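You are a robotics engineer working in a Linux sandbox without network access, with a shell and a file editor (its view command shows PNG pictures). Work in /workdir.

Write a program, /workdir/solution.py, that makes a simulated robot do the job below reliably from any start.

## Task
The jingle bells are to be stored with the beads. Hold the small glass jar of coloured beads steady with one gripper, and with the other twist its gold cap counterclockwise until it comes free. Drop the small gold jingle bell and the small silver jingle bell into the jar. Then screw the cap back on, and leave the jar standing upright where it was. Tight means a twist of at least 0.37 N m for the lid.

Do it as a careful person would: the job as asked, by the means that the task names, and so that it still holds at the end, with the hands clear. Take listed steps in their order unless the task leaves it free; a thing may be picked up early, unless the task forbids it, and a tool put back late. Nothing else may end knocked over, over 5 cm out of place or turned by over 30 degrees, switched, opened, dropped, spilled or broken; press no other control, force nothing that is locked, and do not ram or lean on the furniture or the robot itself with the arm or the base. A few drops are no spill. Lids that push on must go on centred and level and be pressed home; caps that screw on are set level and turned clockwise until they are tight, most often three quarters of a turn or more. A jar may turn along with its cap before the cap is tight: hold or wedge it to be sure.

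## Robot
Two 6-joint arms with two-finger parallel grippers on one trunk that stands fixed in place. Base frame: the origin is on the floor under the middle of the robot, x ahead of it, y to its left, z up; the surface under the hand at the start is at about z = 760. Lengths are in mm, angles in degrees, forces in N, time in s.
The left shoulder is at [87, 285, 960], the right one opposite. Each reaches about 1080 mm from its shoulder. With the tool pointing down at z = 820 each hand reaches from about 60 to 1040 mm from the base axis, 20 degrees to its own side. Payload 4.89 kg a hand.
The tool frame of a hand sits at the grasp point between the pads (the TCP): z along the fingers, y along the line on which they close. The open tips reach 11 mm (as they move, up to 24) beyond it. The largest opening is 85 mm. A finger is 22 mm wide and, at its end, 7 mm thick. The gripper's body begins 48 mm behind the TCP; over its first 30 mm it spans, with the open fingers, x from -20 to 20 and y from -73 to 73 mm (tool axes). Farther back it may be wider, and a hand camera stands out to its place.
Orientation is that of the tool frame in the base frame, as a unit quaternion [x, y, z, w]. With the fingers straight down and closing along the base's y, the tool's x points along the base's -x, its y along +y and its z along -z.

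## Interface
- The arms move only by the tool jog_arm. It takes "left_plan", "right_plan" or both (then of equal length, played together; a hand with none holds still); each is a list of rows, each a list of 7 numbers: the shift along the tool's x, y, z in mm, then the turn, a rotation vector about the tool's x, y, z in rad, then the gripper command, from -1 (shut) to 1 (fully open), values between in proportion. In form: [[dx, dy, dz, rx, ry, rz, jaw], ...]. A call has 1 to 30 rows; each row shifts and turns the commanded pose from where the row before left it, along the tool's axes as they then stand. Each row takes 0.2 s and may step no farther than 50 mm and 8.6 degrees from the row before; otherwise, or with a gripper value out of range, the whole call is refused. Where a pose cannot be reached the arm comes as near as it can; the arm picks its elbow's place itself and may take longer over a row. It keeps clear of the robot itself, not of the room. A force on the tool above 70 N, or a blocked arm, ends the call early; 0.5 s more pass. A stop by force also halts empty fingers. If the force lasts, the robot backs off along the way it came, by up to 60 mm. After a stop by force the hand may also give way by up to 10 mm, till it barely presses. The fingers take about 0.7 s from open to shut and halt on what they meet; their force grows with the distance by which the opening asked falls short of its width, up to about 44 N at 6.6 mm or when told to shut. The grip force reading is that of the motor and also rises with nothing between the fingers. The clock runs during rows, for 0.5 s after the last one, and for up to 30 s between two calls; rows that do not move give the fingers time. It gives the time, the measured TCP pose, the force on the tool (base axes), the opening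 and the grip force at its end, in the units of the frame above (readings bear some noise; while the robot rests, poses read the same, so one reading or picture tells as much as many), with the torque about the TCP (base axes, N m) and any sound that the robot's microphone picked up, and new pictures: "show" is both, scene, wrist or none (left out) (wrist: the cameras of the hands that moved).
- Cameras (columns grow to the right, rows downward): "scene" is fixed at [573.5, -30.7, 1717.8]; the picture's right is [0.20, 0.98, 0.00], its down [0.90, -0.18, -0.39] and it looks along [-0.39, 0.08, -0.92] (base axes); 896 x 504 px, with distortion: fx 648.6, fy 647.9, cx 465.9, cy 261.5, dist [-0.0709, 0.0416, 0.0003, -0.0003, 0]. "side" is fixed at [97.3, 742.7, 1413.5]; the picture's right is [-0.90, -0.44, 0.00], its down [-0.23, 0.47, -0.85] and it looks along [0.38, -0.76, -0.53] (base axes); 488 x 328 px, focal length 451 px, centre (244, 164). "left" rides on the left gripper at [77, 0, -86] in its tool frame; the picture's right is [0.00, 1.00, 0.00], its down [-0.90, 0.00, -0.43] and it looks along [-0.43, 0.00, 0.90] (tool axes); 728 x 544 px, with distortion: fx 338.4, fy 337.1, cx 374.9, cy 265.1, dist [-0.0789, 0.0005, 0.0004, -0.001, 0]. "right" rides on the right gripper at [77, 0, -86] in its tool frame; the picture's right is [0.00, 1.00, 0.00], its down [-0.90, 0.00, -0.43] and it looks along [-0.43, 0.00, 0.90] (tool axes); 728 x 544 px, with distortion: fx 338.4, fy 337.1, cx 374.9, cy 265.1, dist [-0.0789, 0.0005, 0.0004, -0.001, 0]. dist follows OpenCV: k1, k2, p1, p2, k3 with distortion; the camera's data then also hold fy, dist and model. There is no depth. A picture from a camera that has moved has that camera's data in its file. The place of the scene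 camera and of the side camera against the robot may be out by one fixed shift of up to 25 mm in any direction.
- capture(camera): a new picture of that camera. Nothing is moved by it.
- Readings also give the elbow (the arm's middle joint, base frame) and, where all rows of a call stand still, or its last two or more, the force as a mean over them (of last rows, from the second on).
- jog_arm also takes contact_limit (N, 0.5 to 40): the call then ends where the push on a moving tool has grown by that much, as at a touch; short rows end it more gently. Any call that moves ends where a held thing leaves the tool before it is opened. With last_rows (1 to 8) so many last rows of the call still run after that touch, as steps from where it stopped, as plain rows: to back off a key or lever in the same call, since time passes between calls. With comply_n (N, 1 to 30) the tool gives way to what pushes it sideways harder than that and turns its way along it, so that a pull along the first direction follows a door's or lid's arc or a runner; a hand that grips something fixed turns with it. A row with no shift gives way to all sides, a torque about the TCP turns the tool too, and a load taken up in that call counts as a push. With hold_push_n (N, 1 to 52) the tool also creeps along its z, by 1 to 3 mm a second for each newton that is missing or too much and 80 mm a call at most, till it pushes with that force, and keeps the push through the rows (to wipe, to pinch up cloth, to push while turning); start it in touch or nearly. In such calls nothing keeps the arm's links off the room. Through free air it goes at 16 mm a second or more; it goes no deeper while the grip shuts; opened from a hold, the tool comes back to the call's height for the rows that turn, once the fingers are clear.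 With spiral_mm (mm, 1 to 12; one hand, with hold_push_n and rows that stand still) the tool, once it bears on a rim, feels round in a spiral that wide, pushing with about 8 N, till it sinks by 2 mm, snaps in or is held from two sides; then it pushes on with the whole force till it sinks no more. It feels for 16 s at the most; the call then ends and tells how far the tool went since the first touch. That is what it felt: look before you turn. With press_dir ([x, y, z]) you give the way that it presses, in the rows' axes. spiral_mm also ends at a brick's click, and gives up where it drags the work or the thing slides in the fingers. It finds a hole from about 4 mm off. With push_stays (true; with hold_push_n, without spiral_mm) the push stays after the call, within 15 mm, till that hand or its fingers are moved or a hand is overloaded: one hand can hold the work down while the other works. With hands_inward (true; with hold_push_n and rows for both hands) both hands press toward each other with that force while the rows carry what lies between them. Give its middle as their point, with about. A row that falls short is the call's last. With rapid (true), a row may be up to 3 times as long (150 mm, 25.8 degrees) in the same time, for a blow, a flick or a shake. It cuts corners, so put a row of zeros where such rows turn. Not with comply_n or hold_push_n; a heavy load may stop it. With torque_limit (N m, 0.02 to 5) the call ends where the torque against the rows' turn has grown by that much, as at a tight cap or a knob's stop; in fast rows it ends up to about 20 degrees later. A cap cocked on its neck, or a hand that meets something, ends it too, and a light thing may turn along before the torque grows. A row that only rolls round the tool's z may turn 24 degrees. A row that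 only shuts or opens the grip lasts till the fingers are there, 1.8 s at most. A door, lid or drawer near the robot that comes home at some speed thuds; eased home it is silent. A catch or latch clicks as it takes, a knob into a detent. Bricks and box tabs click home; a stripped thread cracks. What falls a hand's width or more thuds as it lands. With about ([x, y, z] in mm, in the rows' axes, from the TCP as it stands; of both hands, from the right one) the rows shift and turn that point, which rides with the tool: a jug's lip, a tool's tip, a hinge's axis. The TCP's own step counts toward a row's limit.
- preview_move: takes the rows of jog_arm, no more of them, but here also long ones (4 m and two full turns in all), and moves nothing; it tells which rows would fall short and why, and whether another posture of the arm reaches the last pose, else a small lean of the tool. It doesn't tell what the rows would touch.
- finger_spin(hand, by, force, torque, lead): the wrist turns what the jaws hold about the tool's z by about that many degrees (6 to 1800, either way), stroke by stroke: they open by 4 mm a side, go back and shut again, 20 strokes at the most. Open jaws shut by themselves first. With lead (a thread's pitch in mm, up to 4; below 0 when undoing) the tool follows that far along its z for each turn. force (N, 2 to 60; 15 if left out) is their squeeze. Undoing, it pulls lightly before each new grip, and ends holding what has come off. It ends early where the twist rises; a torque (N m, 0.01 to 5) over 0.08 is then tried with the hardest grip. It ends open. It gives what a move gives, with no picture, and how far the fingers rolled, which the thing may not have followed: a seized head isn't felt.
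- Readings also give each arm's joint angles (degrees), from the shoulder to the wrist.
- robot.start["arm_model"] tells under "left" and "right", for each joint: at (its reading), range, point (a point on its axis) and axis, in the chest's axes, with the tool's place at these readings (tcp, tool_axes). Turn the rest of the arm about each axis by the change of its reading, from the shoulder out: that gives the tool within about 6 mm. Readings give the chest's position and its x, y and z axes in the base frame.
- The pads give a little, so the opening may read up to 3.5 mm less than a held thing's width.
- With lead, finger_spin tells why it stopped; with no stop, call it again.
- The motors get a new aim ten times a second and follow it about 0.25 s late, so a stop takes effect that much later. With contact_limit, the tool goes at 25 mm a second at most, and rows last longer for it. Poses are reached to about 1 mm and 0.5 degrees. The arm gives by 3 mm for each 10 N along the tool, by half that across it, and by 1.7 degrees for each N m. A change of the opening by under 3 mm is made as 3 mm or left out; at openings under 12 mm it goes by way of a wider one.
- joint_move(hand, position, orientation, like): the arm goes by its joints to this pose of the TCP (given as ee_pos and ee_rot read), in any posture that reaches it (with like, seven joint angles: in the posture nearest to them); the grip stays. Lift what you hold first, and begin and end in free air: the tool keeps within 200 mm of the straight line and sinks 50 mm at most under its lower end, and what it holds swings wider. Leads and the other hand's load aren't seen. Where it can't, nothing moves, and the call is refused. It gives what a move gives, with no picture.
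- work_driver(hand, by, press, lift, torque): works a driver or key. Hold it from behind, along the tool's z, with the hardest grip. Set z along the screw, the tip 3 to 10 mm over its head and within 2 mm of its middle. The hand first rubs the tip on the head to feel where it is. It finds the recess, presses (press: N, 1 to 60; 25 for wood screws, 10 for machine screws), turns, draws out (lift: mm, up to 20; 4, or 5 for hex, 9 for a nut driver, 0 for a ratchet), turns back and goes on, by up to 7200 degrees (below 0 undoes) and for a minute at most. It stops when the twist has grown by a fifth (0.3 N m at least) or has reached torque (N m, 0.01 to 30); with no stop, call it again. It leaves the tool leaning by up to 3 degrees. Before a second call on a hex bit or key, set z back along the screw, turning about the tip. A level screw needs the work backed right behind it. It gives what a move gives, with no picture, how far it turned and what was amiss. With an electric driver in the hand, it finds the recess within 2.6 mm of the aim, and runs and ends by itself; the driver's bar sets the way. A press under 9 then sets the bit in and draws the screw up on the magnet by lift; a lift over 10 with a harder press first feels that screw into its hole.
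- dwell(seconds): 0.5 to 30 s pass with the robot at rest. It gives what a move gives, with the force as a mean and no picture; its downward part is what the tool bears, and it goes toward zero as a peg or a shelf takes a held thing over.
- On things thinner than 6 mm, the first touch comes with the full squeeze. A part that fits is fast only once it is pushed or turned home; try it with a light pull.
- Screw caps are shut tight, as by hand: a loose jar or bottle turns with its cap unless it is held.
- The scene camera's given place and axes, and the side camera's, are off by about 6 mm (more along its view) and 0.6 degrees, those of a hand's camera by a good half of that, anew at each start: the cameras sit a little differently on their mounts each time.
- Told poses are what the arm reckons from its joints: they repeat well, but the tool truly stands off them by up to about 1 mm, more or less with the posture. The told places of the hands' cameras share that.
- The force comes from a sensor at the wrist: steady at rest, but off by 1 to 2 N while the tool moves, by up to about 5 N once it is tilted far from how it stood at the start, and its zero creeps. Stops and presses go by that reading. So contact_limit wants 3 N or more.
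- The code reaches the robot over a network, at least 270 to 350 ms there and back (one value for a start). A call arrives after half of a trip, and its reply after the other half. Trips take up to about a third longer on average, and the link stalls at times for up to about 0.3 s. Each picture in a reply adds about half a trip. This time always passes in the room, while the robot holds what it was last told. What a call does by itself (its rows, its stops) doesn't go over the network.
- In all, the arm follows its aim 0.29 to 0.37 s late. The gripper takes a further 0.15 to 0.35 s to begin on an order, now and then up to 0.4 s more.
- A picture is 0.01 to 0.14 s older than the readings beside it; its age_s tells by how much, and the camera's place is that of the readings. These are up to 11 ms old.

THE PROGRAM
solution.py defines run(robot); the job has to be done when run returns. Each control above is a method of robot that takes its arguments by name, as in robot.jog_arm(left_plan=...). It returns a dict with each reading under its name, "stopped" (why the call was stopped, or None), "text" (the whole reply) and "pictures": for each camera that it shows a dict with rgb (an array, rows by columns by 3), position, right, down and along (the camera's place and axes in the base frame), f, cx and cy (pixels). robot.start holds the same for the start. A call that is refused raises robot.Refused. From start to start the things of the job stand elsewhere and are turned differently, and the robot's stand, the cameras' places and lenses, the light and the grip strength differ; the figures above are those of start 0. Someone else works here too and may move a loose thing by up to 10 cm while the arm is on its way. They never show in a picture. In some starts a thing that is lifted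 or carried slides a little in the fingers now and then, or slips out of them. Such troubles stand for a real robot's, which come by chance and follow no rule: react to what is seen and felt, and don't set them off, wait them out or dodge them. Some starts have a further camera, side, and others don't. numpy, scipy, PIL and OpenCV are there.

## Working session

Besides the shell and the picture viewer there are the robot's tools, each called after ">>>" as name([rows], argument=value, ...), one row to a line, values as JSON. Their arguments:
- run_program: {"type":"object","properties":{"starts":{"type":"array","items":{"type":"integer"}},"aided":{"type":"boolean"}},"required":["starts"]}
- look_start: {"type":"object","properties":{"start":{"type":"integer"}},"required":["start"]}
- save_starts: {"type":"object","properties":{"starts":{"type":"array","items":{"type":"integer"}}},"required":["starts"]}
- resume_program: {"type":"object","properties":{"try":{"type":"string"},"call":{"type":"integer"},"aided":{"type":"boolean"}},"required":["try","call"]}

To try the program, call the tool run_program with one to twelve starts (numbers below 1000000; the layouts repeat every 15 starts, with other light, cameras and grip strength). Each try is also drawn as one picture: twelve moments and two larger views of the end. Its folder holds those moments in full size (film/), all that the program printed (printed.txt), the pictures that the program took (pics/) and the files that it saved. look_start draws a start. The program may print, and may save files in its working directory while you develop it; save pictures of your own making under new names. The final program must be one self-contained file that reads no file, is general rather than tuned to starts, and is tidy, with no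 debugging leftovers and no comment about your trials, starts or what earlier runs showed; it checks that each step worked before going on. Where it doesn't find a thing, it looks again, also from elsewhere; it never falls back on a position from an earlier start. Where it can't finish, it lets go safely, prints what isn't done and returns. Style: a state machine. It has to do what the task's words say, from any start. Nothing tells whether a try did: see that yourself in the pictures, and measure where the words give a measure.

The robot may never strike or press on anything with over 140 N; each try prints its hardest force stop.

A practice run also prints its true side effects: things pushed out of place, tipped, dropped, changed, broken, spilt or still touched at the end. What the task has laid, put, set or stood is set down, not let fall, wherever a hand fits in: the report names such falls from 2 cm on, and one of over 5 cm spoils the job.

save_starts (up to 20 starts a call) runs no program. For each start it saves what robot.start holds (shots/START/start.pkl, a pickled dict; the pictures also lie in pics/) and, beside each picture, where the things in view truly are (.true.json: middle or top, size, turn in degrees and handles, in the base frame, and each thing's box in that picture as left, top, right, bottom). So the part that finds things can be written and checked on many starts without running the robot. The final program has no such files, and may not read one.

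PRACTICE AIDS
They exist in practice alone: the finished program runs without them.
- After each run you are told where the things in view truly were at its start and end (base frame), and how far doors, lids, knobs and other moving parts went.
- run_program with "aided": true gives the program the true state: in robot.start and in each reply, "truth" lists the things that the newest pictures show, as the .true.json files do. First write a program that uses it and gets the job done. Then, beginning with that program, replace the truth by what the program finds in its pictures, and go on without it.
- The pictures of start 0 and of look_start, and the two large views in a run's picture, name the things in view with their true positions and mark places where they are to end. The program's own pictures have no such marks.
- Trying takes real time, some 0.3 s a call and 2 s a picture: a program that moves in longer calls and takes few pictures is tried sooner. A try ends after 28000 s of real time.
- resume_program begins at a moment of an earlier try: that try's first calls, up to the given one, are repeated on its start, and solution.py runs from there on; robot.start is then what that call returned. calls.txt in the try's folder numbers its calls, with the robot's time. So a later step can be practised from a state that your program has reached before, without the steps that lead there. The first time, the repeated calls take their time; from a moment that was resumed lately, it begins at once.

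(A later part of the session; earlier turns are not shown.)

>>> run_program(starts=[100,101,102,103,104,105,106,107,108,109])

```text
start 100: the program ran to its end; ended at 367 s after 163 calls; force stops 0; side effects: none; picture: runs/021_start100/film.png
truly, at the start (base frame, mm): bead jar middle [468.0, 157.0, 804.0], turned -90.0 degrees; jingle bell middle [326.0, -118.0, 770.0], turned -147.0 degrees; jingle bell middle [325.0, -5.0, 770.0], turned 143.0 degrees; lid middle [468.0, 157.0, 844.0], turned -91.0 degrees; bead bowl middle [497.0, 0.0, 783.0], turned 90.0 degrees; ornament stand middle [622.0, -180.0, 864.0], turned 90.0 degrees; pipe cleaner middle [653.0, 278.0, 763.0]; pipe cleaner middle [682.0, 277.0, 763.0]
truly, at the end (base frame, mm): bead jar middle [466.0, 157.0, 804.0], turned -91.0 degrees; jingle bell middle [458.0, 150.0, 790.0], turned 136.0 degrees; jingle bell middle [479.0, 152.0, 793.0], turned 62.0 degrees; sponge middle [600.0, -450.0, 776.0]; star ornament middle [586.0, -345.0, 762.0], turned 110.0 degrees; lid middle [466.0, 157.0, 844.0], turned -41.0 degrees
Both bells are in the jar, and its cap is on with 0.64 N m.

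start 101: the program ran to its end; ended at 406 s after 184 calls; force stops 0; side effects: none; picture: runs/021_start101/film.png
truly, at the start (base frame, mm): bead jar middle [418.0, 203.0, 804.0], turned 165.0 degrees; jingle bell middle [291.0, 136.0, 770.0], turned -6.0 degrees; jingle bell middle [318.0, 49.0, 770.0], turned -73.0 degrees; lid middle [418.0, 203.0, 844.0], turned 165.0 degrees; bead bowl middle [667.0, 0.0, 783.0], turned 90.0 degrees; yarn ball middle [629.0, 679.0, 806.0], turned 110.0 degrees; yarn end middle [687.0, 652.0, 776.0]; mini pom-pom middle [758.0, 15.0, 771.0], turned 105.0 degrees; mini pom-pom middle [766.0, 30.0, 771.0], turned 126.0 degrees; ornament stand middle [572.0, -180.0, 864.0], turned 90.0 degrees; mini pom-pom middle [776.0, 11.0, 771.0], turned 110.0 degrees; mini pom-pom middle [777.0, 44.0, 771.0], turned 152.0 degrees; mini pom-pom middle [783.0, 28.0, 771.0], turned 94.0 degrees; pipe cleaner middle [603.0, 278.0, 763.0]; pipe cleaner middle [632.0, 277.0, 763.0]; mini pom-pom middle [795.0, 41.0, 771.0], turned 148.0 degrees
truly, at the end (base frame, mm): bead jar middle [418.0, 201.0, 804.0], turned 164.0 degrees; jingle bell middle [414.0, 209.0, 792.0], turned 43.0 degrees; jingle bell middle [429.0, 202.0, 795.0], turned -52.0 degrees; sponge middle [550.0, -450.0, 776.0]; lid middle [418.0, 201.0, 844.0], turned -102.0 degrees; star ornament middle [536.0, -345.0, 762.0], turned 110.0 degrees; yarn ball middle [629.0, 679.0, 806.0], turned 110.0 degrees; pipe cleaner middle [603.0, 278.0, 763.0]; pipe cleaner middle [632.0, 277.0, 763.0]
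Both bells are in the jar, and its cap is on with 0.66 N m.

start 102: the program ran to its end; ended at 395 s after 180 calls; force stops 0; side effects: none; picture: runs/021_start102/film.png
truly, at the start (base frame, mm): bead jar middle [228.0, -148.0, 804.0], turned -69.0 degrees; jingle bell middle [251.0, 31.0, 770.0], turned 164.0 degrees; jingle bell middle [214.0, -3.0, 770.0], turned 93.0 degrees; bead bowl middle [598.0, -50.0, 783.0], turned 90.0 degrees; star ornament middle [536.0, -395.0, 762.0], turned 110.0 degrees; lid middle [228.0, -148.0, 844.0], turned -69.0 degrees; sponge middle [550.0, -500.0, 776.0]; ornament stand middle [572.0, -230.0, 864.0], turned 90.0 degrees; pipe cleaner middle [603.0, 228.0, 763.0]; pipe cleaner middle [632.0, 228.0, 763.0]; coiling dowel middle [685.0, 180.0, 765.0], turned 94.0 degrees; rubber stamp middle [720.0, -380.0, 799.0], turned 158.0 degrees; mini pom-pom middle [758.0, -34.0, 771.0], turned 105.0 degrees; mini pom-pom middle [766.0, -19.0, 771.0], turned 126.0 degrees; mini pom-pom middle [777.0, -6.0, 771.0], turned 152.0 degrees
truly, at the end (base frame, mm): bead jar middle [227.0, -147.0, 804.0], turned -69.0 degrees; jingle bell middle [218.0, -154.0, 791.0], turned 90.0 degrees; jingle bell middle [243.0, -156.0, 794.0], turned 16.0 degrees; sponge middle [550.0, -500.0, 776.0]; star ornament middle [536.0, -395.0, 762.0], turned 110.0 degrees; ornament stand middle [572.0, -230.0, 864.0], turned 90.0 degrees; lid middle [227.0, -147.0, 844.0], turned 27.0 degrees; rubber stamp middle [720.0, -380.0, 799.0], turned 158.0 degrees
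Both bells are in the jar, and its cap is on with 0.64 N m.

start 103: the program ran to its end; ended at 355 s after 163 calls; force stops 0; side effects: none; picture: runs/021_start103/film.png
truly, at the start (base frame, mm): bead jar middle [353.0, 101.0, 804.0], turned 129.0 degrees; jingle bell middle [255.0, -113.0, 770.0], turned -86.0 degrees; jingle bell middle [435.0, -176.0, 770.0], turned -59.0 degrees; lid middle [353.0, 101.0, 844.0], turned 129.0 degrees; ornament stand middle [572.0, -180.0, 864.0], turned 90.0 degrees; pipe cleaner middle [603.0, 278.0, 763.0]; pipe cleaner middle [632.0, 277.0, 763.0]; coiling dowel middle [685.0, 230.0, 765.0], turned 94.0 degrees; bead bowl middle [621.0, 0.0, 783.0], turned 90.0 degrees; gift box lid middle [720.0, -180.0, 769.0], turned 93.0 degrees; star ornament middle [536.0, -345.0, 762.0], turned 110.0 degrees; rubber stamp middle [720.0, -330.0, 799.0], turned 158.0 degrees; wooden base middle [770.0, 190.0, 765.0], turned 90.0 degrees; sponge middle [550.0, -450.0, 776.0]
truly, at the end (base frame, mm): bead jar middle [354.0, 100.0, 804.0], turned 129.0 degrees; jingle bell middle [356.0, 111.0, 791.0], turned 9.0 degrees; jingle bell middle [350.0, 83.0, 795.0], turned 24.0 degrees; sponge middle [550.0, -450.0, 776.0]; star ornament middle [536.0, -345.0, 762.0], turned 110.0 degrees; pipe cleaner middle [603.0, 278.0, 763.0]; pipe cleaner middle [632.0, 277.0, 763.0]; lid middle [354.0, 100.0, 844.0], turned -138.0 degrees
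Both bells are in the jar, and its cap is on with 0.66 N m.

start 104: the program ran to its end; ended at 347 s after 160 calls; force stops 0; side effects: none; picture: runs/021_start104/film.png
truly, at the start (base frame, mm): bead jar middle [314.0, 127.0, 804.0], turned -68.0 degrees; jingle bell middle [510.0, 51.0, 770.0], turned 43.0 degrees; jingle bell middle [457.0, -49.0, 770.0], turned -23.0 degrees; pipe cleaner middle [653.0, 278.0, 763.0]; pipe cleaner middle [682.0, 277.0, 763.0]; coiling dowel middle [735.0, 230.0, 765.0], turned 94.0 degrees; ornament stand middle [622.0, -180.0, 864.0], turned 90.0 degrees; yarn ball middle [679.0, 679.0, 806.0], turned 110.0 degrees; wooden base middle [820.0, 190.0, 765.0], turned 90.0 degrees; yarn end middle [737.0, 652.0, 776.0]; bead bowl middle [666.0, 0.0, 783.0], turned 90.0 degrees; brown first winding arch middle [942.0, 350.0, 769.0], turned to 0.0 degrees (shut 0.0, open 120.0); pom-pom maker middle [958.0, 353.0, 771.0], turned 110.0 degrees; grey first winding arch middle [976.0, 388.0, 769.0], turned to -0.0 degrees (shut 0.0, open 120.0); brown second winding arch middle [974.0, 357.0, 769.0], turned to -0.0 degrees (shut 0.0, open 120.0); pom-pom maker middle [981.0, 400.0, 771.0], turned 165.0 degrees
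truly, at the end (base frame, mm): bead jar middle [313.0, 126.0, 804.0], turned -69.0 degrees; jingle bell middle [306.0, 118.0, 790.0], turned -99.0 degrees; jingle bell middle [329.0, 129.0, 794.0], turned -22.0 degrees; sponge middle [600.0, -450.0, 776.0]; star ornament middle [586.0, -345.0, 762.0], turned 110.0 degrees; lid middle [313.0, 126.0, 844.0], turned -63.0 degrees; yarn ball middle [679.0, 679.0, 806.0], turned 110.0 degrees
truly, parts that move: brown first winding arch turns from 0 (shut) to 120 (open) degrees: 0 at the start, 0 to 0 on the way, 0 at the end; grey first winding arch turns from 0 (shut) to 120 (open) degrees: -0 at the start, -0 to -0 on the way, -0 at the end; brown second winding arch turns from 0 (shut) to 120 (open) degrees: -0 at the start, -0 to -0 on the way, -0 at the end
Both bells are in the jar, and its cap is on with 0.69 N m.

start 105: the program ran to its end; ended at 346 s after 157 calls; force stops 0; side effects: none; picture: runs/021_start105/film.png
truly, at the start (base frame, mm): bead jar middle [354.0, 61.0, 804.0], turned 30.0 degrees; jingle bell middle [337.0, 204.0, 770.0], turned 94.0 degrees; jingle bell middle [407.0, -121.0, 770.0], turned -121.0 degrees; pipe cleaner middle [603.0, 278.0, 763.0]; pipe cleaner middle [632.0, 277.0, 763.0]; ornament stand middle [572.0, -180.0, 864.0], turned 90.0 degrees; bead bowl middle [468.0, 0.0, 783.0], turned 90.0 degrees; lid middle [354.0, 61.0, 844.0], turned 29.0 degrees; coiling dowel middle [685.0, 230.0, 765.0], turned 94.0 degrees; gift box lid middle [720.0, -180.0, 769.0], turned 93.0 degrees; star ornament middle [536.0, -345.0, 762.0], turned 110.0 degrees; rubber stamp middle [720.0, -330.0, 799.0], turned 158.0 degrees
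truly, at the end (base frame, mm): bead jar middle [353.0, 62.0, 804.0], turned 29.0 degrees; jingle bell middle [363.0, 53.0, 792.0], turned 64.0 degrees; jingle bell middle [336.0, 68.0, 797.0], turned 3.0 degrees; sponge middle [550.0, -450.0, 776.0]; star ornament middle [536.0, -345.0, 762.0], turned 110.0 degrees; yarn ball middle [629.0, 679.0, 806.0], turned 110.0 degrees; pipe cleaner middle [603.0, 278.0, 763.0]; pipe cleaner middle [632.0, 277.0, 763.0]; yarn end middle [687.0, 652.0, 776.0]
Both bells are in the jar, and its cap is on with 0.65 N m.

start 106: the program ran to its end; ended at 349 s after 160 calls; force stops 0; side effects: none; picture: runs/021_start106/film.png
truly, at the start (base frame, mm): bead jar middle [397.0, 154.0, 804.0], turned -45.0 degrees; jingle bell middle [369.0, -10.0, 770.0], turned -97.0 degrees; jingle bell middle [340.0, 54.0, 770.0], turned -64.0 degrees; lid middle [397.0, 154.0, 844.0], turned -45.0 degrees; bead bowl middle [667.0, -50.0, 783.0], turned 90.0 degrees; pipe cleaner middle [603.0, 228.0, 763.0]; pipe cleaner middle [632.0, 228.0, 763.0]; ornament stand middle [572.0, -230.0, 864.0], turned 90.0 degrees; mini pom-pom middle [758.0, -34.0, 771.0], turned 105.0 degrees; mini pom-pom middle [766.0, -19.0, 771.0], turned 126.0 degrees; mini pom-pom middle [776.0, -39.0, 771.0], turned 110.0 degrees; coiling dowel middle [685.0, 180.0, 765.0], turned 94.0 degrees; mini pom-pom middle [777.0, -6.0, 771.0], turned 152.0 degrees; mini pom-pom middle [783.0, -21.0, 771.0], turned 94.0 degrees; mini pom-pom middle [796.0, -34.0, 771.0], turned 133.0 degrees; mini pom-pom middle [795.0, -9.0, 771.0], turned 148.0 degrees
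truly, at the end (base frame, mm): bead jar middle [396.0, 152.0, 804.0], turned -46.0 degrees; jingle bell middle [389.0, 140.0, 790.0], turned 69.0 degrees; jingle bell middle [397.0, 152.0, 797.0], turned -47.0 degrees; sponge middle [550.0, -500.0, 776.0]; star ornament middle [536.0, -395.0, 762.0], turned 110.0 degrees; yarn ball middle [629.0, 629.0, 806.0], turned 110.0 degrees; lid middle [396.0, 152.0, 844.0], turned -84.0 degrees; ornament stand middle [572.0, -230.0, 864.0], turned 90.0 degrees; yarn end middle [686.0, 602.0, 776.0]; rubber stamp middle [720.0, -380.0, 799.0], turned 158.0 degrees
Both bells are in the jar, and its cap is on with 0.70 N m.

start 107: the program ran to its end; ended at 354 s after 160 calls; force stops 0; side effects: none; picture: runs/021_start107/film.png
truly, at the start (base frame, mm): bead jar middle [307.0, 48.0, 804.0], turned -154.0 degrees; jingle bell middle [367.0, -218.0, 770.0], turned -112.0 degrees; jingle bell middle [323.0, -33.0, 770.0], turned 11.0 degrees; lid middle [307.0, 48.0, 844.0], turned -154.0 degrees; ornament stand middle [622.0, -180.0, 864.0], turned 90.0 degrees; star ornament middle [586.0, -345.0, 762.0], turned 110.0 degrees; pipe cleaner middle [653.0, 278.0, 763.0]; pipe cleaner middle [682.0, 277.0, 763.0]; bead bowl middle [694.0, 0.0, 783.0], turned 90.0 degrees; coiling dowel middle [735.0, 230.0, 765.0], turned 94.0 degrees; sponge middle [600.0, -450.0, 776.0]
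truly, at the end (base frame, mm): bead jar middle [306.0, 48.0, 804.0], turned -154.0 degrees; jingle bell middle [298.0, 50.0, 791.0], turned -10.0 degrees; jingle bell middle [321.0, 44.0, 795.0], turned 176.0 degrees; sponge middle [600.0, -450.0, 776.0]; star ornament middle [586.0, -345.0, 762.0], turned 110.0 degrees; pipe cleaner middle [653.0, 278.0, 763.0]
Both bells are in the jar, and its cap is on with 0.62 N m.

start 108: the program ran to its end; ended at 350 s after 160 calls; force stops 0; side effects: none; picture: runs/021_start108/film.png
truly, at the start (base frame, mm): bead jar middle [314.0, 204.0, 804.0], turned -111.0 degrees; jingle bell middle [389.0, 92.0, 770.0], turned 56.0 degrees; jingle bell middle [295.0, -191.0, 770.0], turned -71.0 degrees; yarn ball middle [679.0, 629.0, 806.0], turned 110.0 degrees; yarn end middle [737.0, 602.0, 776.0]; bead bowl middle [659.0, -50.0, 783.0], turned 90.0 degrees; lid middle [314.0, 204.0, 844.0], turned -111.0 degrees; ornament stand middle [622.0, -230.0, 864.0], turned 90.0 degrees
truly, at the end (base frame, mm): bead jar middle [316.0, 203.0, 804.0], turned -108.0 degrees; jingle bell middle [303.0, 204.0, 792.0], turned 30.0 degrees; jingle bell middle [322.0, 187.0, 795.0], turned 163.0 degrees; sponge middle [600.0, -500.0, 776.0]; lid middle [316.0, 203.0, 844.0], turned -12.0 degrees; star ornament middle [586.0, -395.0, 762.0], turned 110.0 degrees
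Both bells are in the jar, and its cap is on with 0.67 N m.

start 109: the program ran to its end; ended at 379 s after 166 calls; force stops 0; side effects: none; picture: runs/021_start109/film.png
truly, at the start (base frame, mm): bead jar middle [397.0, 225.0, 804.0], turned -76.0 degrees; jingle bell middle [297.0, -220.0, 770.0], turned 47.0 degrees; jingle bell middle [344.0, -139.0, 770.0], turned 157.0 degrees; lid middle [397.0, 225.0, 844.0], turned -76.0 degrees; pipe cleaner middle [603.0, 228.0, 763.0]; bead bowl middle [550.0, -91.0, 783.0], turned 90.0 degrees; pipe cleaner middle [632.0, 227.0, 763.0]; ornament stand middle [572.0, -230.0, 864.0], turned 90.0 degrees; coiling dowel middle [685.0, 180.0, 765.0], turned 94.0 degrees; gift box lid middle [720.0, -230.0, 769.0], turned 93.0 degrees; mini pom-pom middle [758.0, -35.0, 771.0], turned 105.0 degrees; yarn ball middle [629.0, 629.0, 806.0], turned 110.0 degrees; mini pom-pom middle [766.0, -20.0, 771.0], turned 126.0 degrees; mini pom-pom middle [776.0, -39.0, 771.0], turned 110.0 degrees; mini pom-pom middle [783.0, -22.0, 771.0], turned 94.0 degrees; mini pom-pom middle [777.0, -6.0, 771.0], turned 152.0 degrees
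truly, at the end (base frame, mm): bead jar middle [398.0, 225.0, 804.0], turned -78.0 degrees; jingle bell middle [390.0, 216.0, 792.0], turned 108.0 degrees; jingle bell middle [400.0, 221.0, 799.0], turned 164.0 degrees; sponge middle [550.0, -500.0, 776.0]; lid middle [398.0, 225.0, 844.0], turned 21.0 degrees; star ornament middle [536.0, -395.0, 762.0], turned 110.0 degrees; yarn ball middle [629.0, 629.0, 806.0], turned 110.0 degrees; ornament stand middle [572.0, -230.0, 864.0], turned 90.0 degrees; yarn end middle [687.0, 602.0, 776.0]; rubber stamp middle [720.0, -380.0, 799.0], turned 158.0 degrees
truly, parts that move: brown first winding arch turns from 0 (shut) to 120 (open) degrees: 0 at the start, 0 to 0 on the way, 0 at the end
Both bells are in the jar, and its cap is on with 0.65 N m.
```

```bash
cd /workdir; for s in 101 102 103; do echo -n "$s: "; awk '{printf "%s", ($4=="capture")?"c":"j"}' runs/021_start$s/calls.txt; echo; done; ls runs/021_start105/film | tr '\n' ' '; python3 - <<'E'
import cv2,glob,numpy as np
ims=[]
for s in (105,107):
    im=cv2.imread(f'/workdir/runs/021_start{s}/film.png'); ims.append(im[600:1000,:1280])
cv2.imwrite('/workdir/tmp/a.png',np.vstack(ims))
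E
```

```text
101: jccjccjccjccjjcjcjcjcjjcjcjjjjjjjjjjjjjjjjjjjjjjjjjjjjjcjjjjcjjjjcjjjcjcjjjjcjjjccjcjcjcjcjcjjjcjjcjjjjjcjcjcjcjcjcjcjjcjjcjjjjjcjjjcjcjcjjcjcjcjcjjcjcjjjjjjjjjjjjjjjjjjjjjjjjjcjcjjjcj
102: jccjccjccjccjccjccjccjccjjcjcjcjcjjcjcjjjjjjjjjjjjjjjjjjjjjjjjjjjjjjjjjjcjjjjcjjjjcjjjcjcjjjjcjjjccjcjcjcjcjcjjjjjcjjcjjjjjcjjjcjcjcjjcjcjcjcjjcjcjjjjjjjjjjjjjjjjjjjjjjjjjjcjcjjjcj
103: jccjccjccjccjjcjcjcjcjjcjcjjjjjjjjjjjjjjjjjjjjjjjjjjjjjjjjcjjjjcjjjjcjjjcjcjjjjcjjjccjcjcjcjcjcjjjcjjcjjjjcjjjcjcjcjjcjcjcjcjjcjcjjjjjjjjjjjjjjjjjjjjjjjjjjcjcjjjcj
00_0s.png 01_30s.png 02_47s.png 03_69s.png 04_91s.png 05_113s.png 06_146s.png 07_177s.png 08_216s.png 09_258s.png 10_308s.png 11_346s.png 
```

View /workdir/tmp/a.png

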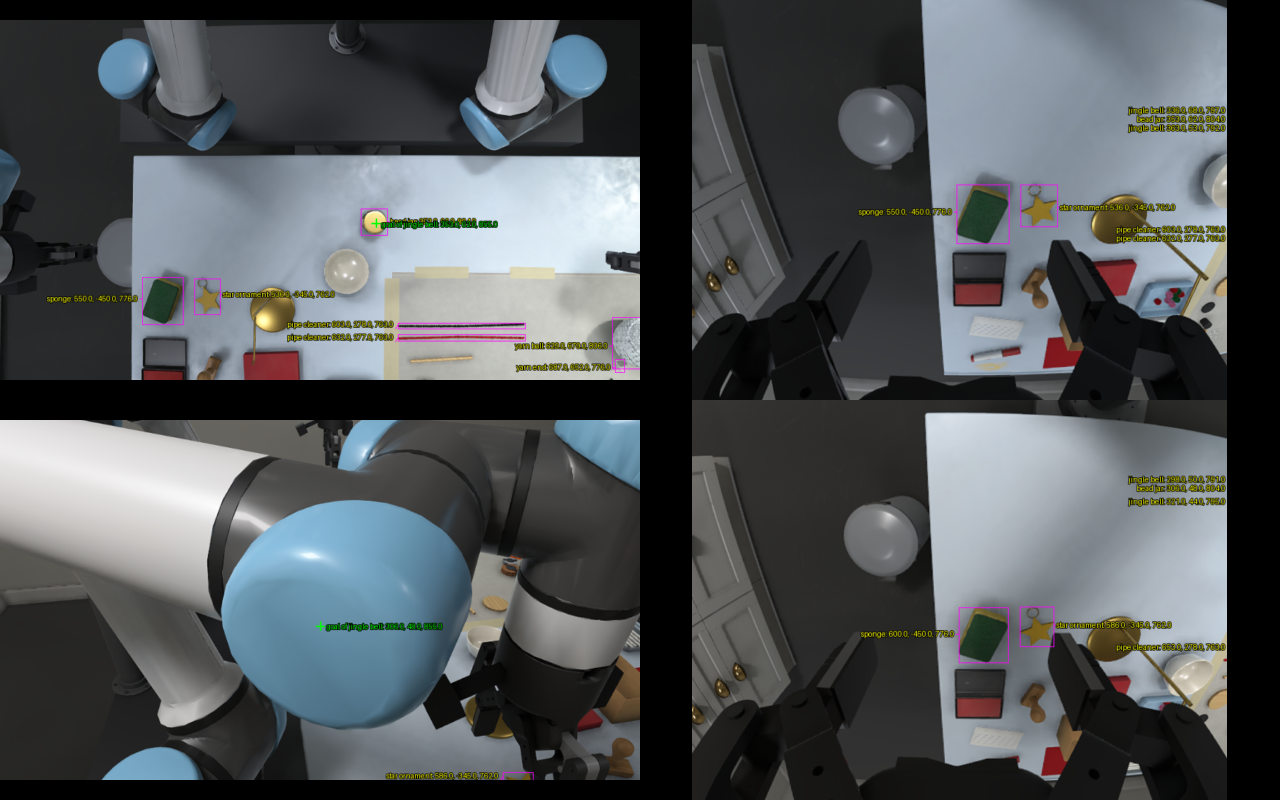

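```bash
cd /workdir; md5sum solution.py tmp/final_v1.py; ls runs/021_start107/ runs/021_start107/pics | tail -30; cat runs/021_start107/printed.txt | tail -20
```

```text
feb1d1c97a7f4a77650d21e768c4212b  solution.py
feb1d1c97a7f4a77650d21e768c4212b  tmp/final_v1.py
119_right.json
119_right.png
123_right.json
123_right.png
130_right.json
130_right.png
134_right.json
134_right.png
136_right.json
136_right.png
139_right.json
139_right.png
142_left.json
142_left.png
145_left.json
145_left.png
147_left.json
147_left.png
149_left.json
149_left.png
153_right.json
153_right.png
155_right.json
155_right.png
184_right.json
184_right.png
187_right.json
187_right.png
191_left.json
191_left.png
Both bells are in the jar, and its cap is on with 0.62 N m.
```

```bash
cd /workdir; python3 -c "
from PIL import Image
import glob
d='runs/021_start107/pics/'
fs=[d+'184_right.png',d+'187_right.png',d+'191_left.png']
ims=[Image.open(f).convert('RGB') for f in fs]
W=sum(i.width for i in ims);H=ims[0].height
o=Image.new('RGB',(W,H));x=0
for i in ims:o.paste(i,(x,0));x+=i.width
o=o.resize((W*3//4,H*3//4));o.save('tmp/a.png')"; ls runs/021_start107/ runs/021_start107/film
```

```text
runs/021_start107/:
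calls.txt
film
film.png
pics
printed.txt
solution.py

runs/021_start107/film:
00_0s.png
01_28s.png
02_54s.png
03_77s.png
04_99s.png
05_120s.png
06_158s.png
07_188s.png
08_224s.png
09_271s.png
10_318s.png
11_354s.png
```

View /workdir/tmp/a.png

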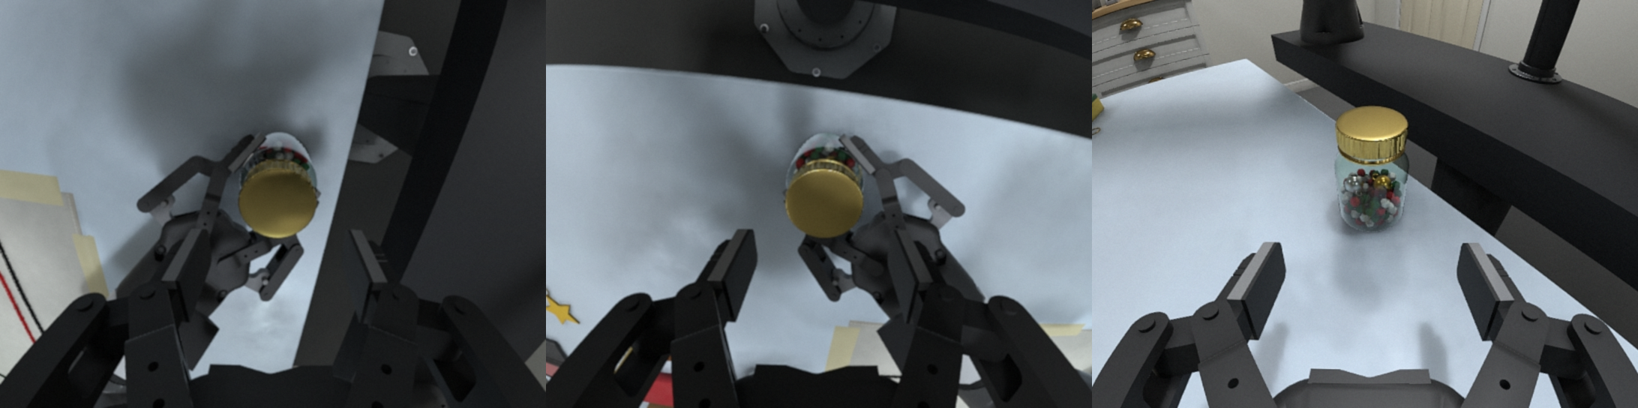

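>>> run_program(starts=[110,111,112,113,114,115,116,117,118,119])

```text
start 110: the program ran to its end; ended at 370 s after 167 calls; force stops 0; side effects: none; picture: runs/022_start110/film.png
truly, at the start (base frame, mm): bead jar middle [257.0, 137.0, 804.0], turned 177.0 degrees; jingle bell middle [311.0, 9.0, 770.0], turned -29.0 degrees; jingle bell middle [352.0, -145.0, 770.0], turned -142.0 degrees; ornament stand middle [572.0, -180.0, 864.0], turned 90.0 degrees; pipe cleaner middle [632.0, 277.0, 763.0]; pipe cleaner middle [603.0, 278.0, 763.0]; bead bowl middle [502.0, 0.0, 783.0], turned 90.0 degrees; yarn ball middle [629.0, 679.0, 806.0], turned 110.0 degrees; gift box lid middle [720.0, -180.0, 769.0], turned 93.0 degrees; yarn end middle [687.0, 652.0, 776.0]; star ornament middle [536.0, -345.0, 762.0], turned 110.0 degrees; coiling dowel middle [685.0, 230.0, 765.0], turned 94.0 degrees; rubber stamp middle [720.0, -330.0, 799.0], turned 158.0 degrees; brown first winding arch middle [892.0, 350.0, 769.0], turned to 0.0 degrees (shut 0.0, open 120.0); wooden base middle [770.0, 190.0, 765.0], turned 90.0 degrees; mini pom-pom middle [758.0, 15.0, 771.0], turned 105.0 degrees
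truly, at the end (base frame, mm): bead jar middle [255.0, 136.0, 804.0], turned 176.0 degrees; jingle bell middle [253.0, 150.0, 791.0], turned 176.0 degrees; jingle bell middle [248.0, 128.0, 795.0], turned -176.0 degrees; sponge middle [550.0, -450.0, 776.0]; star ornament middle [536.0, -345.0, 762.0], turned 110.0 degrees; pipe cleaner middle [603.0, 278.0, 763.0]; pipe cleaner middle [632.0, 277.0, 763.0]; lid middle [256.0, 136.0, 844.0], turned -85.0 degrees
truly, parts that move: brown first winding arch turns from 0 (shut) to 120 (open) degrees: 0 at the start, 0 to 0 on the way, 0 at the end
Both bells are in the jar, and its cap is on with 0.62 N m.

start 111: the program ran to its end; ended at 362 s after 158 calls; force stops 0; side effects: none; picture: runs/022_start111/film.png
truly, at the start (base frame, mm): bead jar middle [283.0, 97.0, 804.0], turned -104.0 degrees; jingle bell middle [322.0, -87.0, 770.0], turned 0.0 degrees; jingle bell middle [441.0, -29.0, 770.0], turned 132.0 degrees; ornament stand middle [572.0, -80.0, 864.0], turned 90.0 degrees; pipe cleaner middle [603.0, 378.0, 763.0]; pipe cleaner middle [632.0, 378.0, 763.0]; coiling dowel middle [685.0, 330.0, 765.0], turned 94.0 degrees; star ornament middle [536.0, -245.0, 762.0], turned 110.0 degrees; bead bowl middle [550.0, 71.0, 783.0], turned 90.0 degrees; gift box lid middle [720.0, -80.0, 769.0], turned 93.0 degrees; rubber stamp middle [720.0, -230.0, 799.0], turned 158.0 degrees; lid middle [283.0, 97.0, 844.0], turned -104.0 degrees; wooden base middle [770.0, 290.0, 765.0], turned 90.0 degrees; sponge middle [550.0, -350.0, 776.0]; mini pom-pom middle [766.0, 131.0, 771.0], turned 126.0 degrees; mini pom-pom middle [777.0, 144.0, 771.0], turned 152.0 degrees
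truly, at the end (base frame, mm): bead jar middle [282.0, 99.0, 804.0], turned -106.0 degrees; jingle bell middle [268.0, 98.0, 792.0], turned -47.0 degrees; jingle bell middle [290.0, 90.0, 793.0], turned -36.0 degrees; sponge middle [550.0, -350.0, 776.0]; pipe cleaner middle [603.0, 378.0, 763.0]; pipe cleaner middle [632.0, 378.0, 763.0]; star ornament middle [536.0, -245.0, 762.0], turned 110.0 degrees; coiling dowel middle [685.0, 330.0, 765.0], turned 94.0 degrees
Both bells are in the jar, and its cap is on with 0.61 N m.

start 112: the program ran to its end; ended at 361 s after 161 calls; force stops 0; side effects: none; picture: runs/022_start112/film.png
truly, at the start (base frame, mm): bead jar middle [411.0, 141.0, 804.0], turned 95.0 degrees; jingle bell middle [441.0, -73.0, 770.0], turned 101.0 degrees; jingle bell middle [246.0, -248.0, 770.0], turned -92.0 degrees; ornament stand middle [572.0, -230.0, 864.0], turned 90.0 degrees; lid middle [411.0, 141.0, 844.0], turned 95.0 degrees; bead bowl middle [599.0, -50.0, 783.0], turned 90.0 degrees; star ornament middle [536.0, -395.0, 762.0], turned 110.0 degrees; gift box lid middle [720.0, -230.0, 769.0], turned 93.0 degrees; rubber stamp middle [720.0, -380.0, 799.0], turned 158.0 degrees; pipe cleaner middle [603.0, 228.0, 763.0]; sponge middle [550.0, -500.0, 776.0]; pipe cleaner middle [632.0, 227.0, 763.0]; mini pom-pom middle [758.0, -35.0, 771.0], turned 105.0 degrees; gift box middle [840.0, -230.0, 795.0], turned 90.0 degrees; coiling dowel middle [685.0, 180.0, 765.0], turned 94.0 degrees; mini pom-pom middle [776.0, -39.0, 771.0], turned 110.0 degrees
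truly, at the end (base frame, mm): bead jar middle [410.0, 141.0, 804.0], turned 96.0 degrees; jingle bell middle [419.0, 148.0, 793.0], turned 110.0 degrees; jingle bell middle [394.0, 129.0, 795.0], turned -75.0 degrees; sponge middle [550.0, -500.0, 776.0]; star ornament middle [536.0, -395.0, 762.0], turned 110.0 degrees; yarn ball middle [629.0, 629.0, 806.0], turned 110.0 degrees; lid middle [410.0, 141.0, 844.0], turned -168.0 degrees; ornament stand middle [572.0, -230.0, 864.0], turned 90.0 degrees; yarn end middle [687.0, 602.0, 776.0]; rubber stamp middle [720.0, -380.0, 799.0], turned 158.0 degrees
Both bells are in the jar, and its cap is on with 0.64 N m.

start 113: the program ran to its end; ended at 336 s after 158 calls; force stops 0; side effects: none; picture: runs/022_start113/film.png
truly, at the start (base frame, mm): bead jar middle [293.0, -21.0, 804.0], turned -95.0 degrees; jingle bell middle [310.0, 34.0, 770.0], turned -179.0 degrees; jingle bell middle [419.0, -70.0, 770.0], turned 123.0 degrees; star ornament middle [586.0, -345.0, 762.0], turned 110.0 degrees; sponge middle [600.0, -450.0, 776.0]; pipe cleaner middle [653.0, 278.0, 763.0]; ornament stand middle [622.0, -180.0, 864.0], turned 90.0 degrees; bead bowl middle [501.0, 0.0, 783.0], turned 90.0 degrees; pipe cleaner middle [682.0, 278.0, 763.0]; rubber stamp middle [770.0, -330.0, 799.0], turned 158.0 degrees; coiling dowel middle [735.0, 230.0, 765.0], turned 94.0 degrees; lid middle [293.0, -21.0, 844.0], turned -95.0 degrees; gift box lid middle [770.0, -180.0, 769.0], turned 93.0 degrees; ink pad middle [770.0, -450.0, 768.0], turned 90.0 degrees
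truly, at the end (base frame, mm): bead jar middle [293.0, -22.0, 804.0], turned -96.0 degrees; jingle bell middle [279.0, -24.0, 791.0], turned 82.0 degrees; jingle bell middle [300.0, -36.0, 797.0], turned 164.0 degrees; sponge middle [600.0, -450.0, 776.0]; star ornament middle [586.0, -345.0, 762.0], turned 110.0 degrees; pipe cleaner middle [653.0, 278.0, 763.0]
Both bells are in the jar, and its cap is on with 0.66 N m.

start 114: the program ran to its end; ended at 366 s after 163 calls; force stops 0; side effects: none; picture: runs/022_start114/film.png
truly, at the start (base frame, mm): bead jar middle [314.0, 204.0, 804.0], turned -146.0 degrees; jingle bell middle [248.0, -39.0, 770.0], turned -156.0 degrees; jingle bell middle [504.0, 57.0, 770.0], turned -161.0 degrees; bead bowl middle [600.0, -33.0, 783.0], turned 90.0 degrees; yarn ball middle [679.0, 679.0, 806.0], turned 110.0 degrees; lid middle [314.0, 204.0, 844.0], turned -146.0 degrees; yarn end middle [737.0, 652.0, 776.0]; ornament stand middle [622.0, -180.0, 864.0], turned 90.0 degrees; pipe cleaner middle [653.0, 278.0, 763.0]; pipe cleaner middle [682.0, 277.0, 763.0]
truly, at the end (base frame, mm): bead jar middle [316.0, 204.0, 804.0], turned -144.0 degrees; jingle bell middle [306.0, 213.0, 790.0], turned -28.0 degrees; jingle bell middle [316.0, 203.0, 798.0], turned -175.0 degrees; sponge middle [600.0, -450.0, 776.0]; lid middle [316.0, 204.0, 844.0], turned -135.0 degrees; star ornament middle [586.0, -345.0, 762.0], turned 110.0 degrees
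Both bells are in the jar, and its cap is on with 0.64 N m.

start 115: the program ran to its end; ended at 366 s after 162 calls; force stops 0; side effects: none; picture: runs/022_start115/film.png
truly, at the start (base frame, mm): bead jar middle [468.0, 157.0, 804.0], turned -90.0 degrees; jingle bell middle [326.0, -118.0, 770.0], turned -147.0 degrees; jingle bell middle [325.0, -5.0, 770.0], turned 143.0 degrees; lid middle [468.0, 157.0, 844.0], turned -91.0 degrees; ornament stand middle [622.0, -180.0, 864.0], turned 90.0 degrees; bead bowl middle [497.0, 0.0, 783.0], turned 90.0 degrees; pipe cleaner middle [653.0, 278.0, 763.0]; gift box lid middle [770.0, -180.0, 769.0], turned 93.0 degrees; star ornament middle [586.0, -345.0, 762.0], turned 110.0 degrees; pipe cleaner middle [682.0, 277.0, 763.0]
truly, at the end (base frame, mm): bead jar middle [468.0, 157.0, 804.0], turned -90.0 degrees; jingle bell middle [461.0, 154.0, 791.0], turned 141.0 degrees; jingle bell middle [479.0, 145.0, 796.0], turned -141.0 degrees; sponge middle [600.0, -450.0, 776.0]; star ornament middle [586.0, -345.0, 762.0], turned 110.0 degrees; lid middle [468.0, 158.0, 844.0], turned -36.0 degrees; yarn ball middle [679.0, 679.0, 806.0], turned 110.0 degrees
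Both bells are in the jar, and its cap is on with 0.60 N m.

start 116: the program ran to its end; ended at 396 s after 180 calls; force stops 0; side effects: none; picture: runs/022_start116/film.png
truly, at the start (base frame, mm): bead jar middle [418.0, 203.0, 804.0], turned 165.0 degrees; jingle bell middle [291.0, 136.0, 770.0], turned -6.0 degrees; jingle bell middle [318.0, 49.0, 770.0], turned -73.0 degrees; lid middle [418.0, 203.0, 844.0], turned 165.0 degrees; bead bowl middle [667.0, 0.0, 783.0], turned 90.0 degrees; mini pom-pom middle [758.0, 15.0, 771.0], turned 105.0 degrees; mini pom-pom middle [766.0, 30.0, 771.0], turned 126.0 degrees; ornament stand middle [572.0, -180.0, 864.0], turned 90.0 degrees; mini pom-pom middle [776.0, 11.0, 771.0], turned 110.0 degrees; mini pom-pom middle [777.0, 44.0, 771.0], turned 152.0 degrees; mini pom-pom middle [783.0, 28.0, 771.0], turned 94.0 degrees; mini pom-pom middle [795.0, 41.0, 771.0], turned 148.0 degrees; coiling dowel middle [685.0, 230.0, 765.0], turned 94.0 degrees; mini pom-pom middle [796.0, 16.0, 771.0], turned 133.0 degrees; pom-pom tray middle [790.0, 5.0, 771.0], turned 90.0 degrees; mini pom-pom middle [797.0, -12.0, 771.0], turned 127.0 degrees
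truly, at the end (base frame, mm): bead jar middle [420.0, 203.0, 804.0], turned 169.0 degrees; jingle bell middle [410.0, 213.0, 790.0], turned 43.0 degrees; jingle bell middle [426.0, 215.0, 793.0], turned 35.0 degrees; sponge middle [550.0, -450.0, 776.0]; lid middle [420.0, 203.0, 844.0], turned 178.0 degrees; star ornament middle [536.0, -345.0, 762.0], turned 110.0 degrees; yarn ball middle [629.0, 679.0, 806.0], turned 110.0 degrees; pipe cleaner middle [603.0, 278.0, 763.0]; pipe cleaner middle [632.0, 277.0, 763.0]
Both bells are in the jar, and its cap is on with 0.64 N m.

start 117: the program ran to its end; ended at 367 s after 169 calls; force stops 0; side effects: none; picture: runs/022_start117/film.png
truly, at the start (base frame, mm): bead jar middle [228.0, -148.0, 804.0], turned -69.0 degrees; jingle bell middle [251.0, 31.0, 770.0], turned 164.0 degrees; jingle bell middle [214.0, -3.0, 770.0], turned 93.0 degrees; sponge middle [550.0, -500.0, 776.0]; star ornament middle [536.0, -395.0, 762.0], turned 110.0 degrees; rubber stamp middle [720.0, -380.0, 799.0], turned 158.0 degrees; ink pad middle [720.0, -500.0, 768.0], turned 90.0 degrees; bead bowl middle [598.0, -50.0, 783.0], turned 90.0 degrees; lid middle [228.0, -148.0, 844.0], turned -69.0 degrees; ornament stand middle [572.0, -230.0, 864.0], turned 90.0 degrees; gift box lid middle [720.0, -230.0, 769.0], turned 93.0 degrees
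truly, at the end (base frame, mm): bead jar middle [229.0, -150.0, 804.0], turned -67.0 degrees; jingle bell middle [221.0, -160.0, 792.0], turned -105.0 degrees; jingle bell middle [243.0, -154.0, 795.0], turned 167.0 degrees; sponge middle [550.0, -500.0, 776.0]; star ornament middle [536.0, -395.0, 762.0], turned 110.0 degrees; ornament stand middle [572.0, -230.0, 864.0], turned 90.0 degrees; lid middle [229.0, -150.0, 844.0], turned -60.0 degrees; rubber stamp middle [720.0, -380.0, 799.0], turned 158.0 degrees
Both bells are in the jar, and its cap is on with 0.64 N m.

start 118: the program ran to its end; ended at 370 s after 164 calls; force stops 0; side effects: none; picture: runs/022_start118/film.png
truly, at the start (base frame, mm): bead jar middle [353.0, 101.0, 804.0], turned 129.0 degrees; jingle bell middle [255.0, -113.0, 770.0], turned -86.0 degrees; jingle bell middle [435.0, -176.0, 770.0], turned -59.0 degrees; lid middle [353.0, 101.0, 844.0], turned 129.0 degrees; pipe cleaner middle [603.0, 278.0, 763.0]; pipe cleaner middle [632.0, 277.0, 763.0]; ornament stand middle [572.0, -180.0, 864.0], turned 90.0 degrees; coiling dowel middle [685.0, 230.0, 765.0], turned 94.0 degrees; bead bowl middle [621.0, 0.0, 783.0], turned 90.0 degrees; gift box lid middle [720.0, -180.0, 769.0], turned 93.0 degrees; star ornament middle [536.0, -345.0, 762.0], turned 110.0 degrees; wooden base middle [770.0, 190.0, 765.0], turned 90.0 degrees; rubber stamp middle [720.0, -330.0, 799.0], turned 158.0 degrees; sponge middle [550.0, -450.0, 776.0]; mini pom-pom middle [758.0, 15.0, 771.0], turned 105.0 degrees; mini pom-pom middle [766.0, 30.0, 771.0], turned 126.0 degrees
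truly, at the end (base frame, mm): bead jar middle [353.0, 102.0, 804.0], turned 127.0 degrees; jingle bell middle [357.0, 112.0, 790.0], turned -4.0 degrees; jingle bell middle [358.0, 88.0, 794.0], turned 60.0 degrees; sponge middle [550.0, -450.0, 776.0]; star ornament middle [536.0, -345.0, 762.0], turned 110.0 degrees; yarn ball middle [629.0, 679.0, 806.0], turned 110.0 degrees; pipe cleaner middle [603.0, 278.0, 763.0]; pipe cleaner middle [632.0, 277.0, 763.0]; lid middle [353.0, 102.0, 844.0], turned -136.0 degrees; yarn end middle [687.0, 652.0, 776.0]
Both bells are in the jar, and its cap is on with 0.64 N m.

start 119: the program ran to its end; ended at 362 s after 163 calls; force stops 0; side effects: none; picture: runs/022_start119/film.png
truly, at the start (base frame, mm): bead jar middle [314.0, 127.0, 804.0], turned -68.0 degrees; jingle bell middle [510.0, 51.0, 770.0], turned 43.0 degrees; jingle bell middle [457.0, -49.0, 770.0], turned -23.0 degrees; lid middle [314.0, 127.0, 844.0], turned -68.0 degrees; pipe cleaner middle [653.0, 278.0, 763.0]; pipe cleaner middle [682.0, 277.0, 763.0]; ornament stand middle [622.0, -180.0, 864.0], turned 90.0 degrees; bead bowl middle [666.0, 0.0, 783.0], turned 90.0 degrees; yarn ball middle [679.0, 679.0, 806.0], turned 110.0 degrees; coiling dowel middle [735.0, 230.0, 765.0], turned 94.0 degrees; yarn end middle [737.0, 652.0, 776.0]
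truly, at the end (base frame, mm): bead jar middle [310.0, 128.0, 804.0], turned -70.0 degrees; jingle bell middle [302.0, 119.0, 790.0], turned -127.0 degrees; jingle bell middle [323.0, 122.0, 796.0], turned 40.0 degrees; sponge middle [600.0, -450.0, 776.0]; star ornament middle [586.0, -345.0, 762.0], turned 110.0 degrees; lid middle [310.0, 128.0, 844.0], turned 27.0 degrees; yarn ball middle [679.0, 679.0, 806.0], turned 110.0 degrees
Both bells are in the jar, and its cap is on with 0.67 N m.
```

```bash
cd /workdir; cat runs/022_start116/calls.txt | cut -c1-110 | sed -n 95,185p; cat runs/022_start116/printed.txt
```

```text
95 212.5 s jog_arm
96 212.9 s capture
97 213.6 s capture
98 215.8 s jog_arm
99 216.1 s capture
100 219.8 s jog_arm
101 220.1 s capture
102 222.5 s jog_arm
103 222.8 s capture
104 224.6 s jog_arm
105 225.0 s capture
106 228.6 s jog_arm
107 228.9 s capture
108 234.6 s jog_arm
109 236.3 s jog_arm
110 237.9 s jog_arm
111 239.6 s jog_arm
112 242.1 s jog_arm
113 242.5 s capture
114 244.1 s jog_arm
115 248.0 s jog_arm
116 248.4 s capture
117 250.4 s jog_arm
118 252.2 s jog_arm
119 253.9 s jog_arm
120 255.5 s jog_arm
121 259.0 s jog_arm
122 259.3 s capture
123 261.1 s jog_arm
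124 263.0 s jog_arm
125 264.6 s jog_arm
126 265.0 s capture
127 266.7 s jog_arm
128 267.1 s capture
129 270.8 s jog_arm
130 271.1 s capture
131 277.6 s jog_arm
132 282.1 s jog_arm
133 282.4 s capture
134 287.3 s jog_arm
135 287.7 s capture
136 291.1 s jog_arm
137 291.4 s capture
138 294.9 s jog_arm
139 295.4 s capture
140 298.1 s jog_arm
141 304.5 s jog_arm
142 304.9 s capture
143 308.6 s jog_arm
144 308.9 s capture
145 312.4 s jog_arm
146 314.0 s jog_arm
147 315.6 s jog_arm
148 317.2 s jog_arm
149 319.8 s jog_arm
150 324.4 s jog_arm
151 326.7 s jog_arm
152 330.1 s jog_arm
153 331.7 s jog_arm
154 334.2 s jog_arm
155 338.8 s jog_arm
156 340.8 s jog_arm
157 344.5 s jog_arm
158 346.2 s jog_arm
159 347.8 s jog_arm
160 349.4 s jog_arm
161 351.9 s jog_arm
162 356.1 s jog_arm
163 357.7 s jog_arm
164 360.8 s jog_arm
165 363.3 s jog_arm
166 364.9 s jog_arm
167 366.6 s jog_arm
168 368.2 s jog_arm
169 369.8 s jog_arm
170 371.5 s jog_arm
171 373.3 s jog_arm
172 374.9 s jog_arm
173 375.3 s capture
174 379.0 s jog_arm
175 379.4 s capture
176 386.0 s jog_arm
177 387.8 s jog_arm
178 390.5 s jog_arm
179 390.9 s capture
180 396.0 s jog_arm
Both bells are in the jar, and its cap is on with 0.64 N m.
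```

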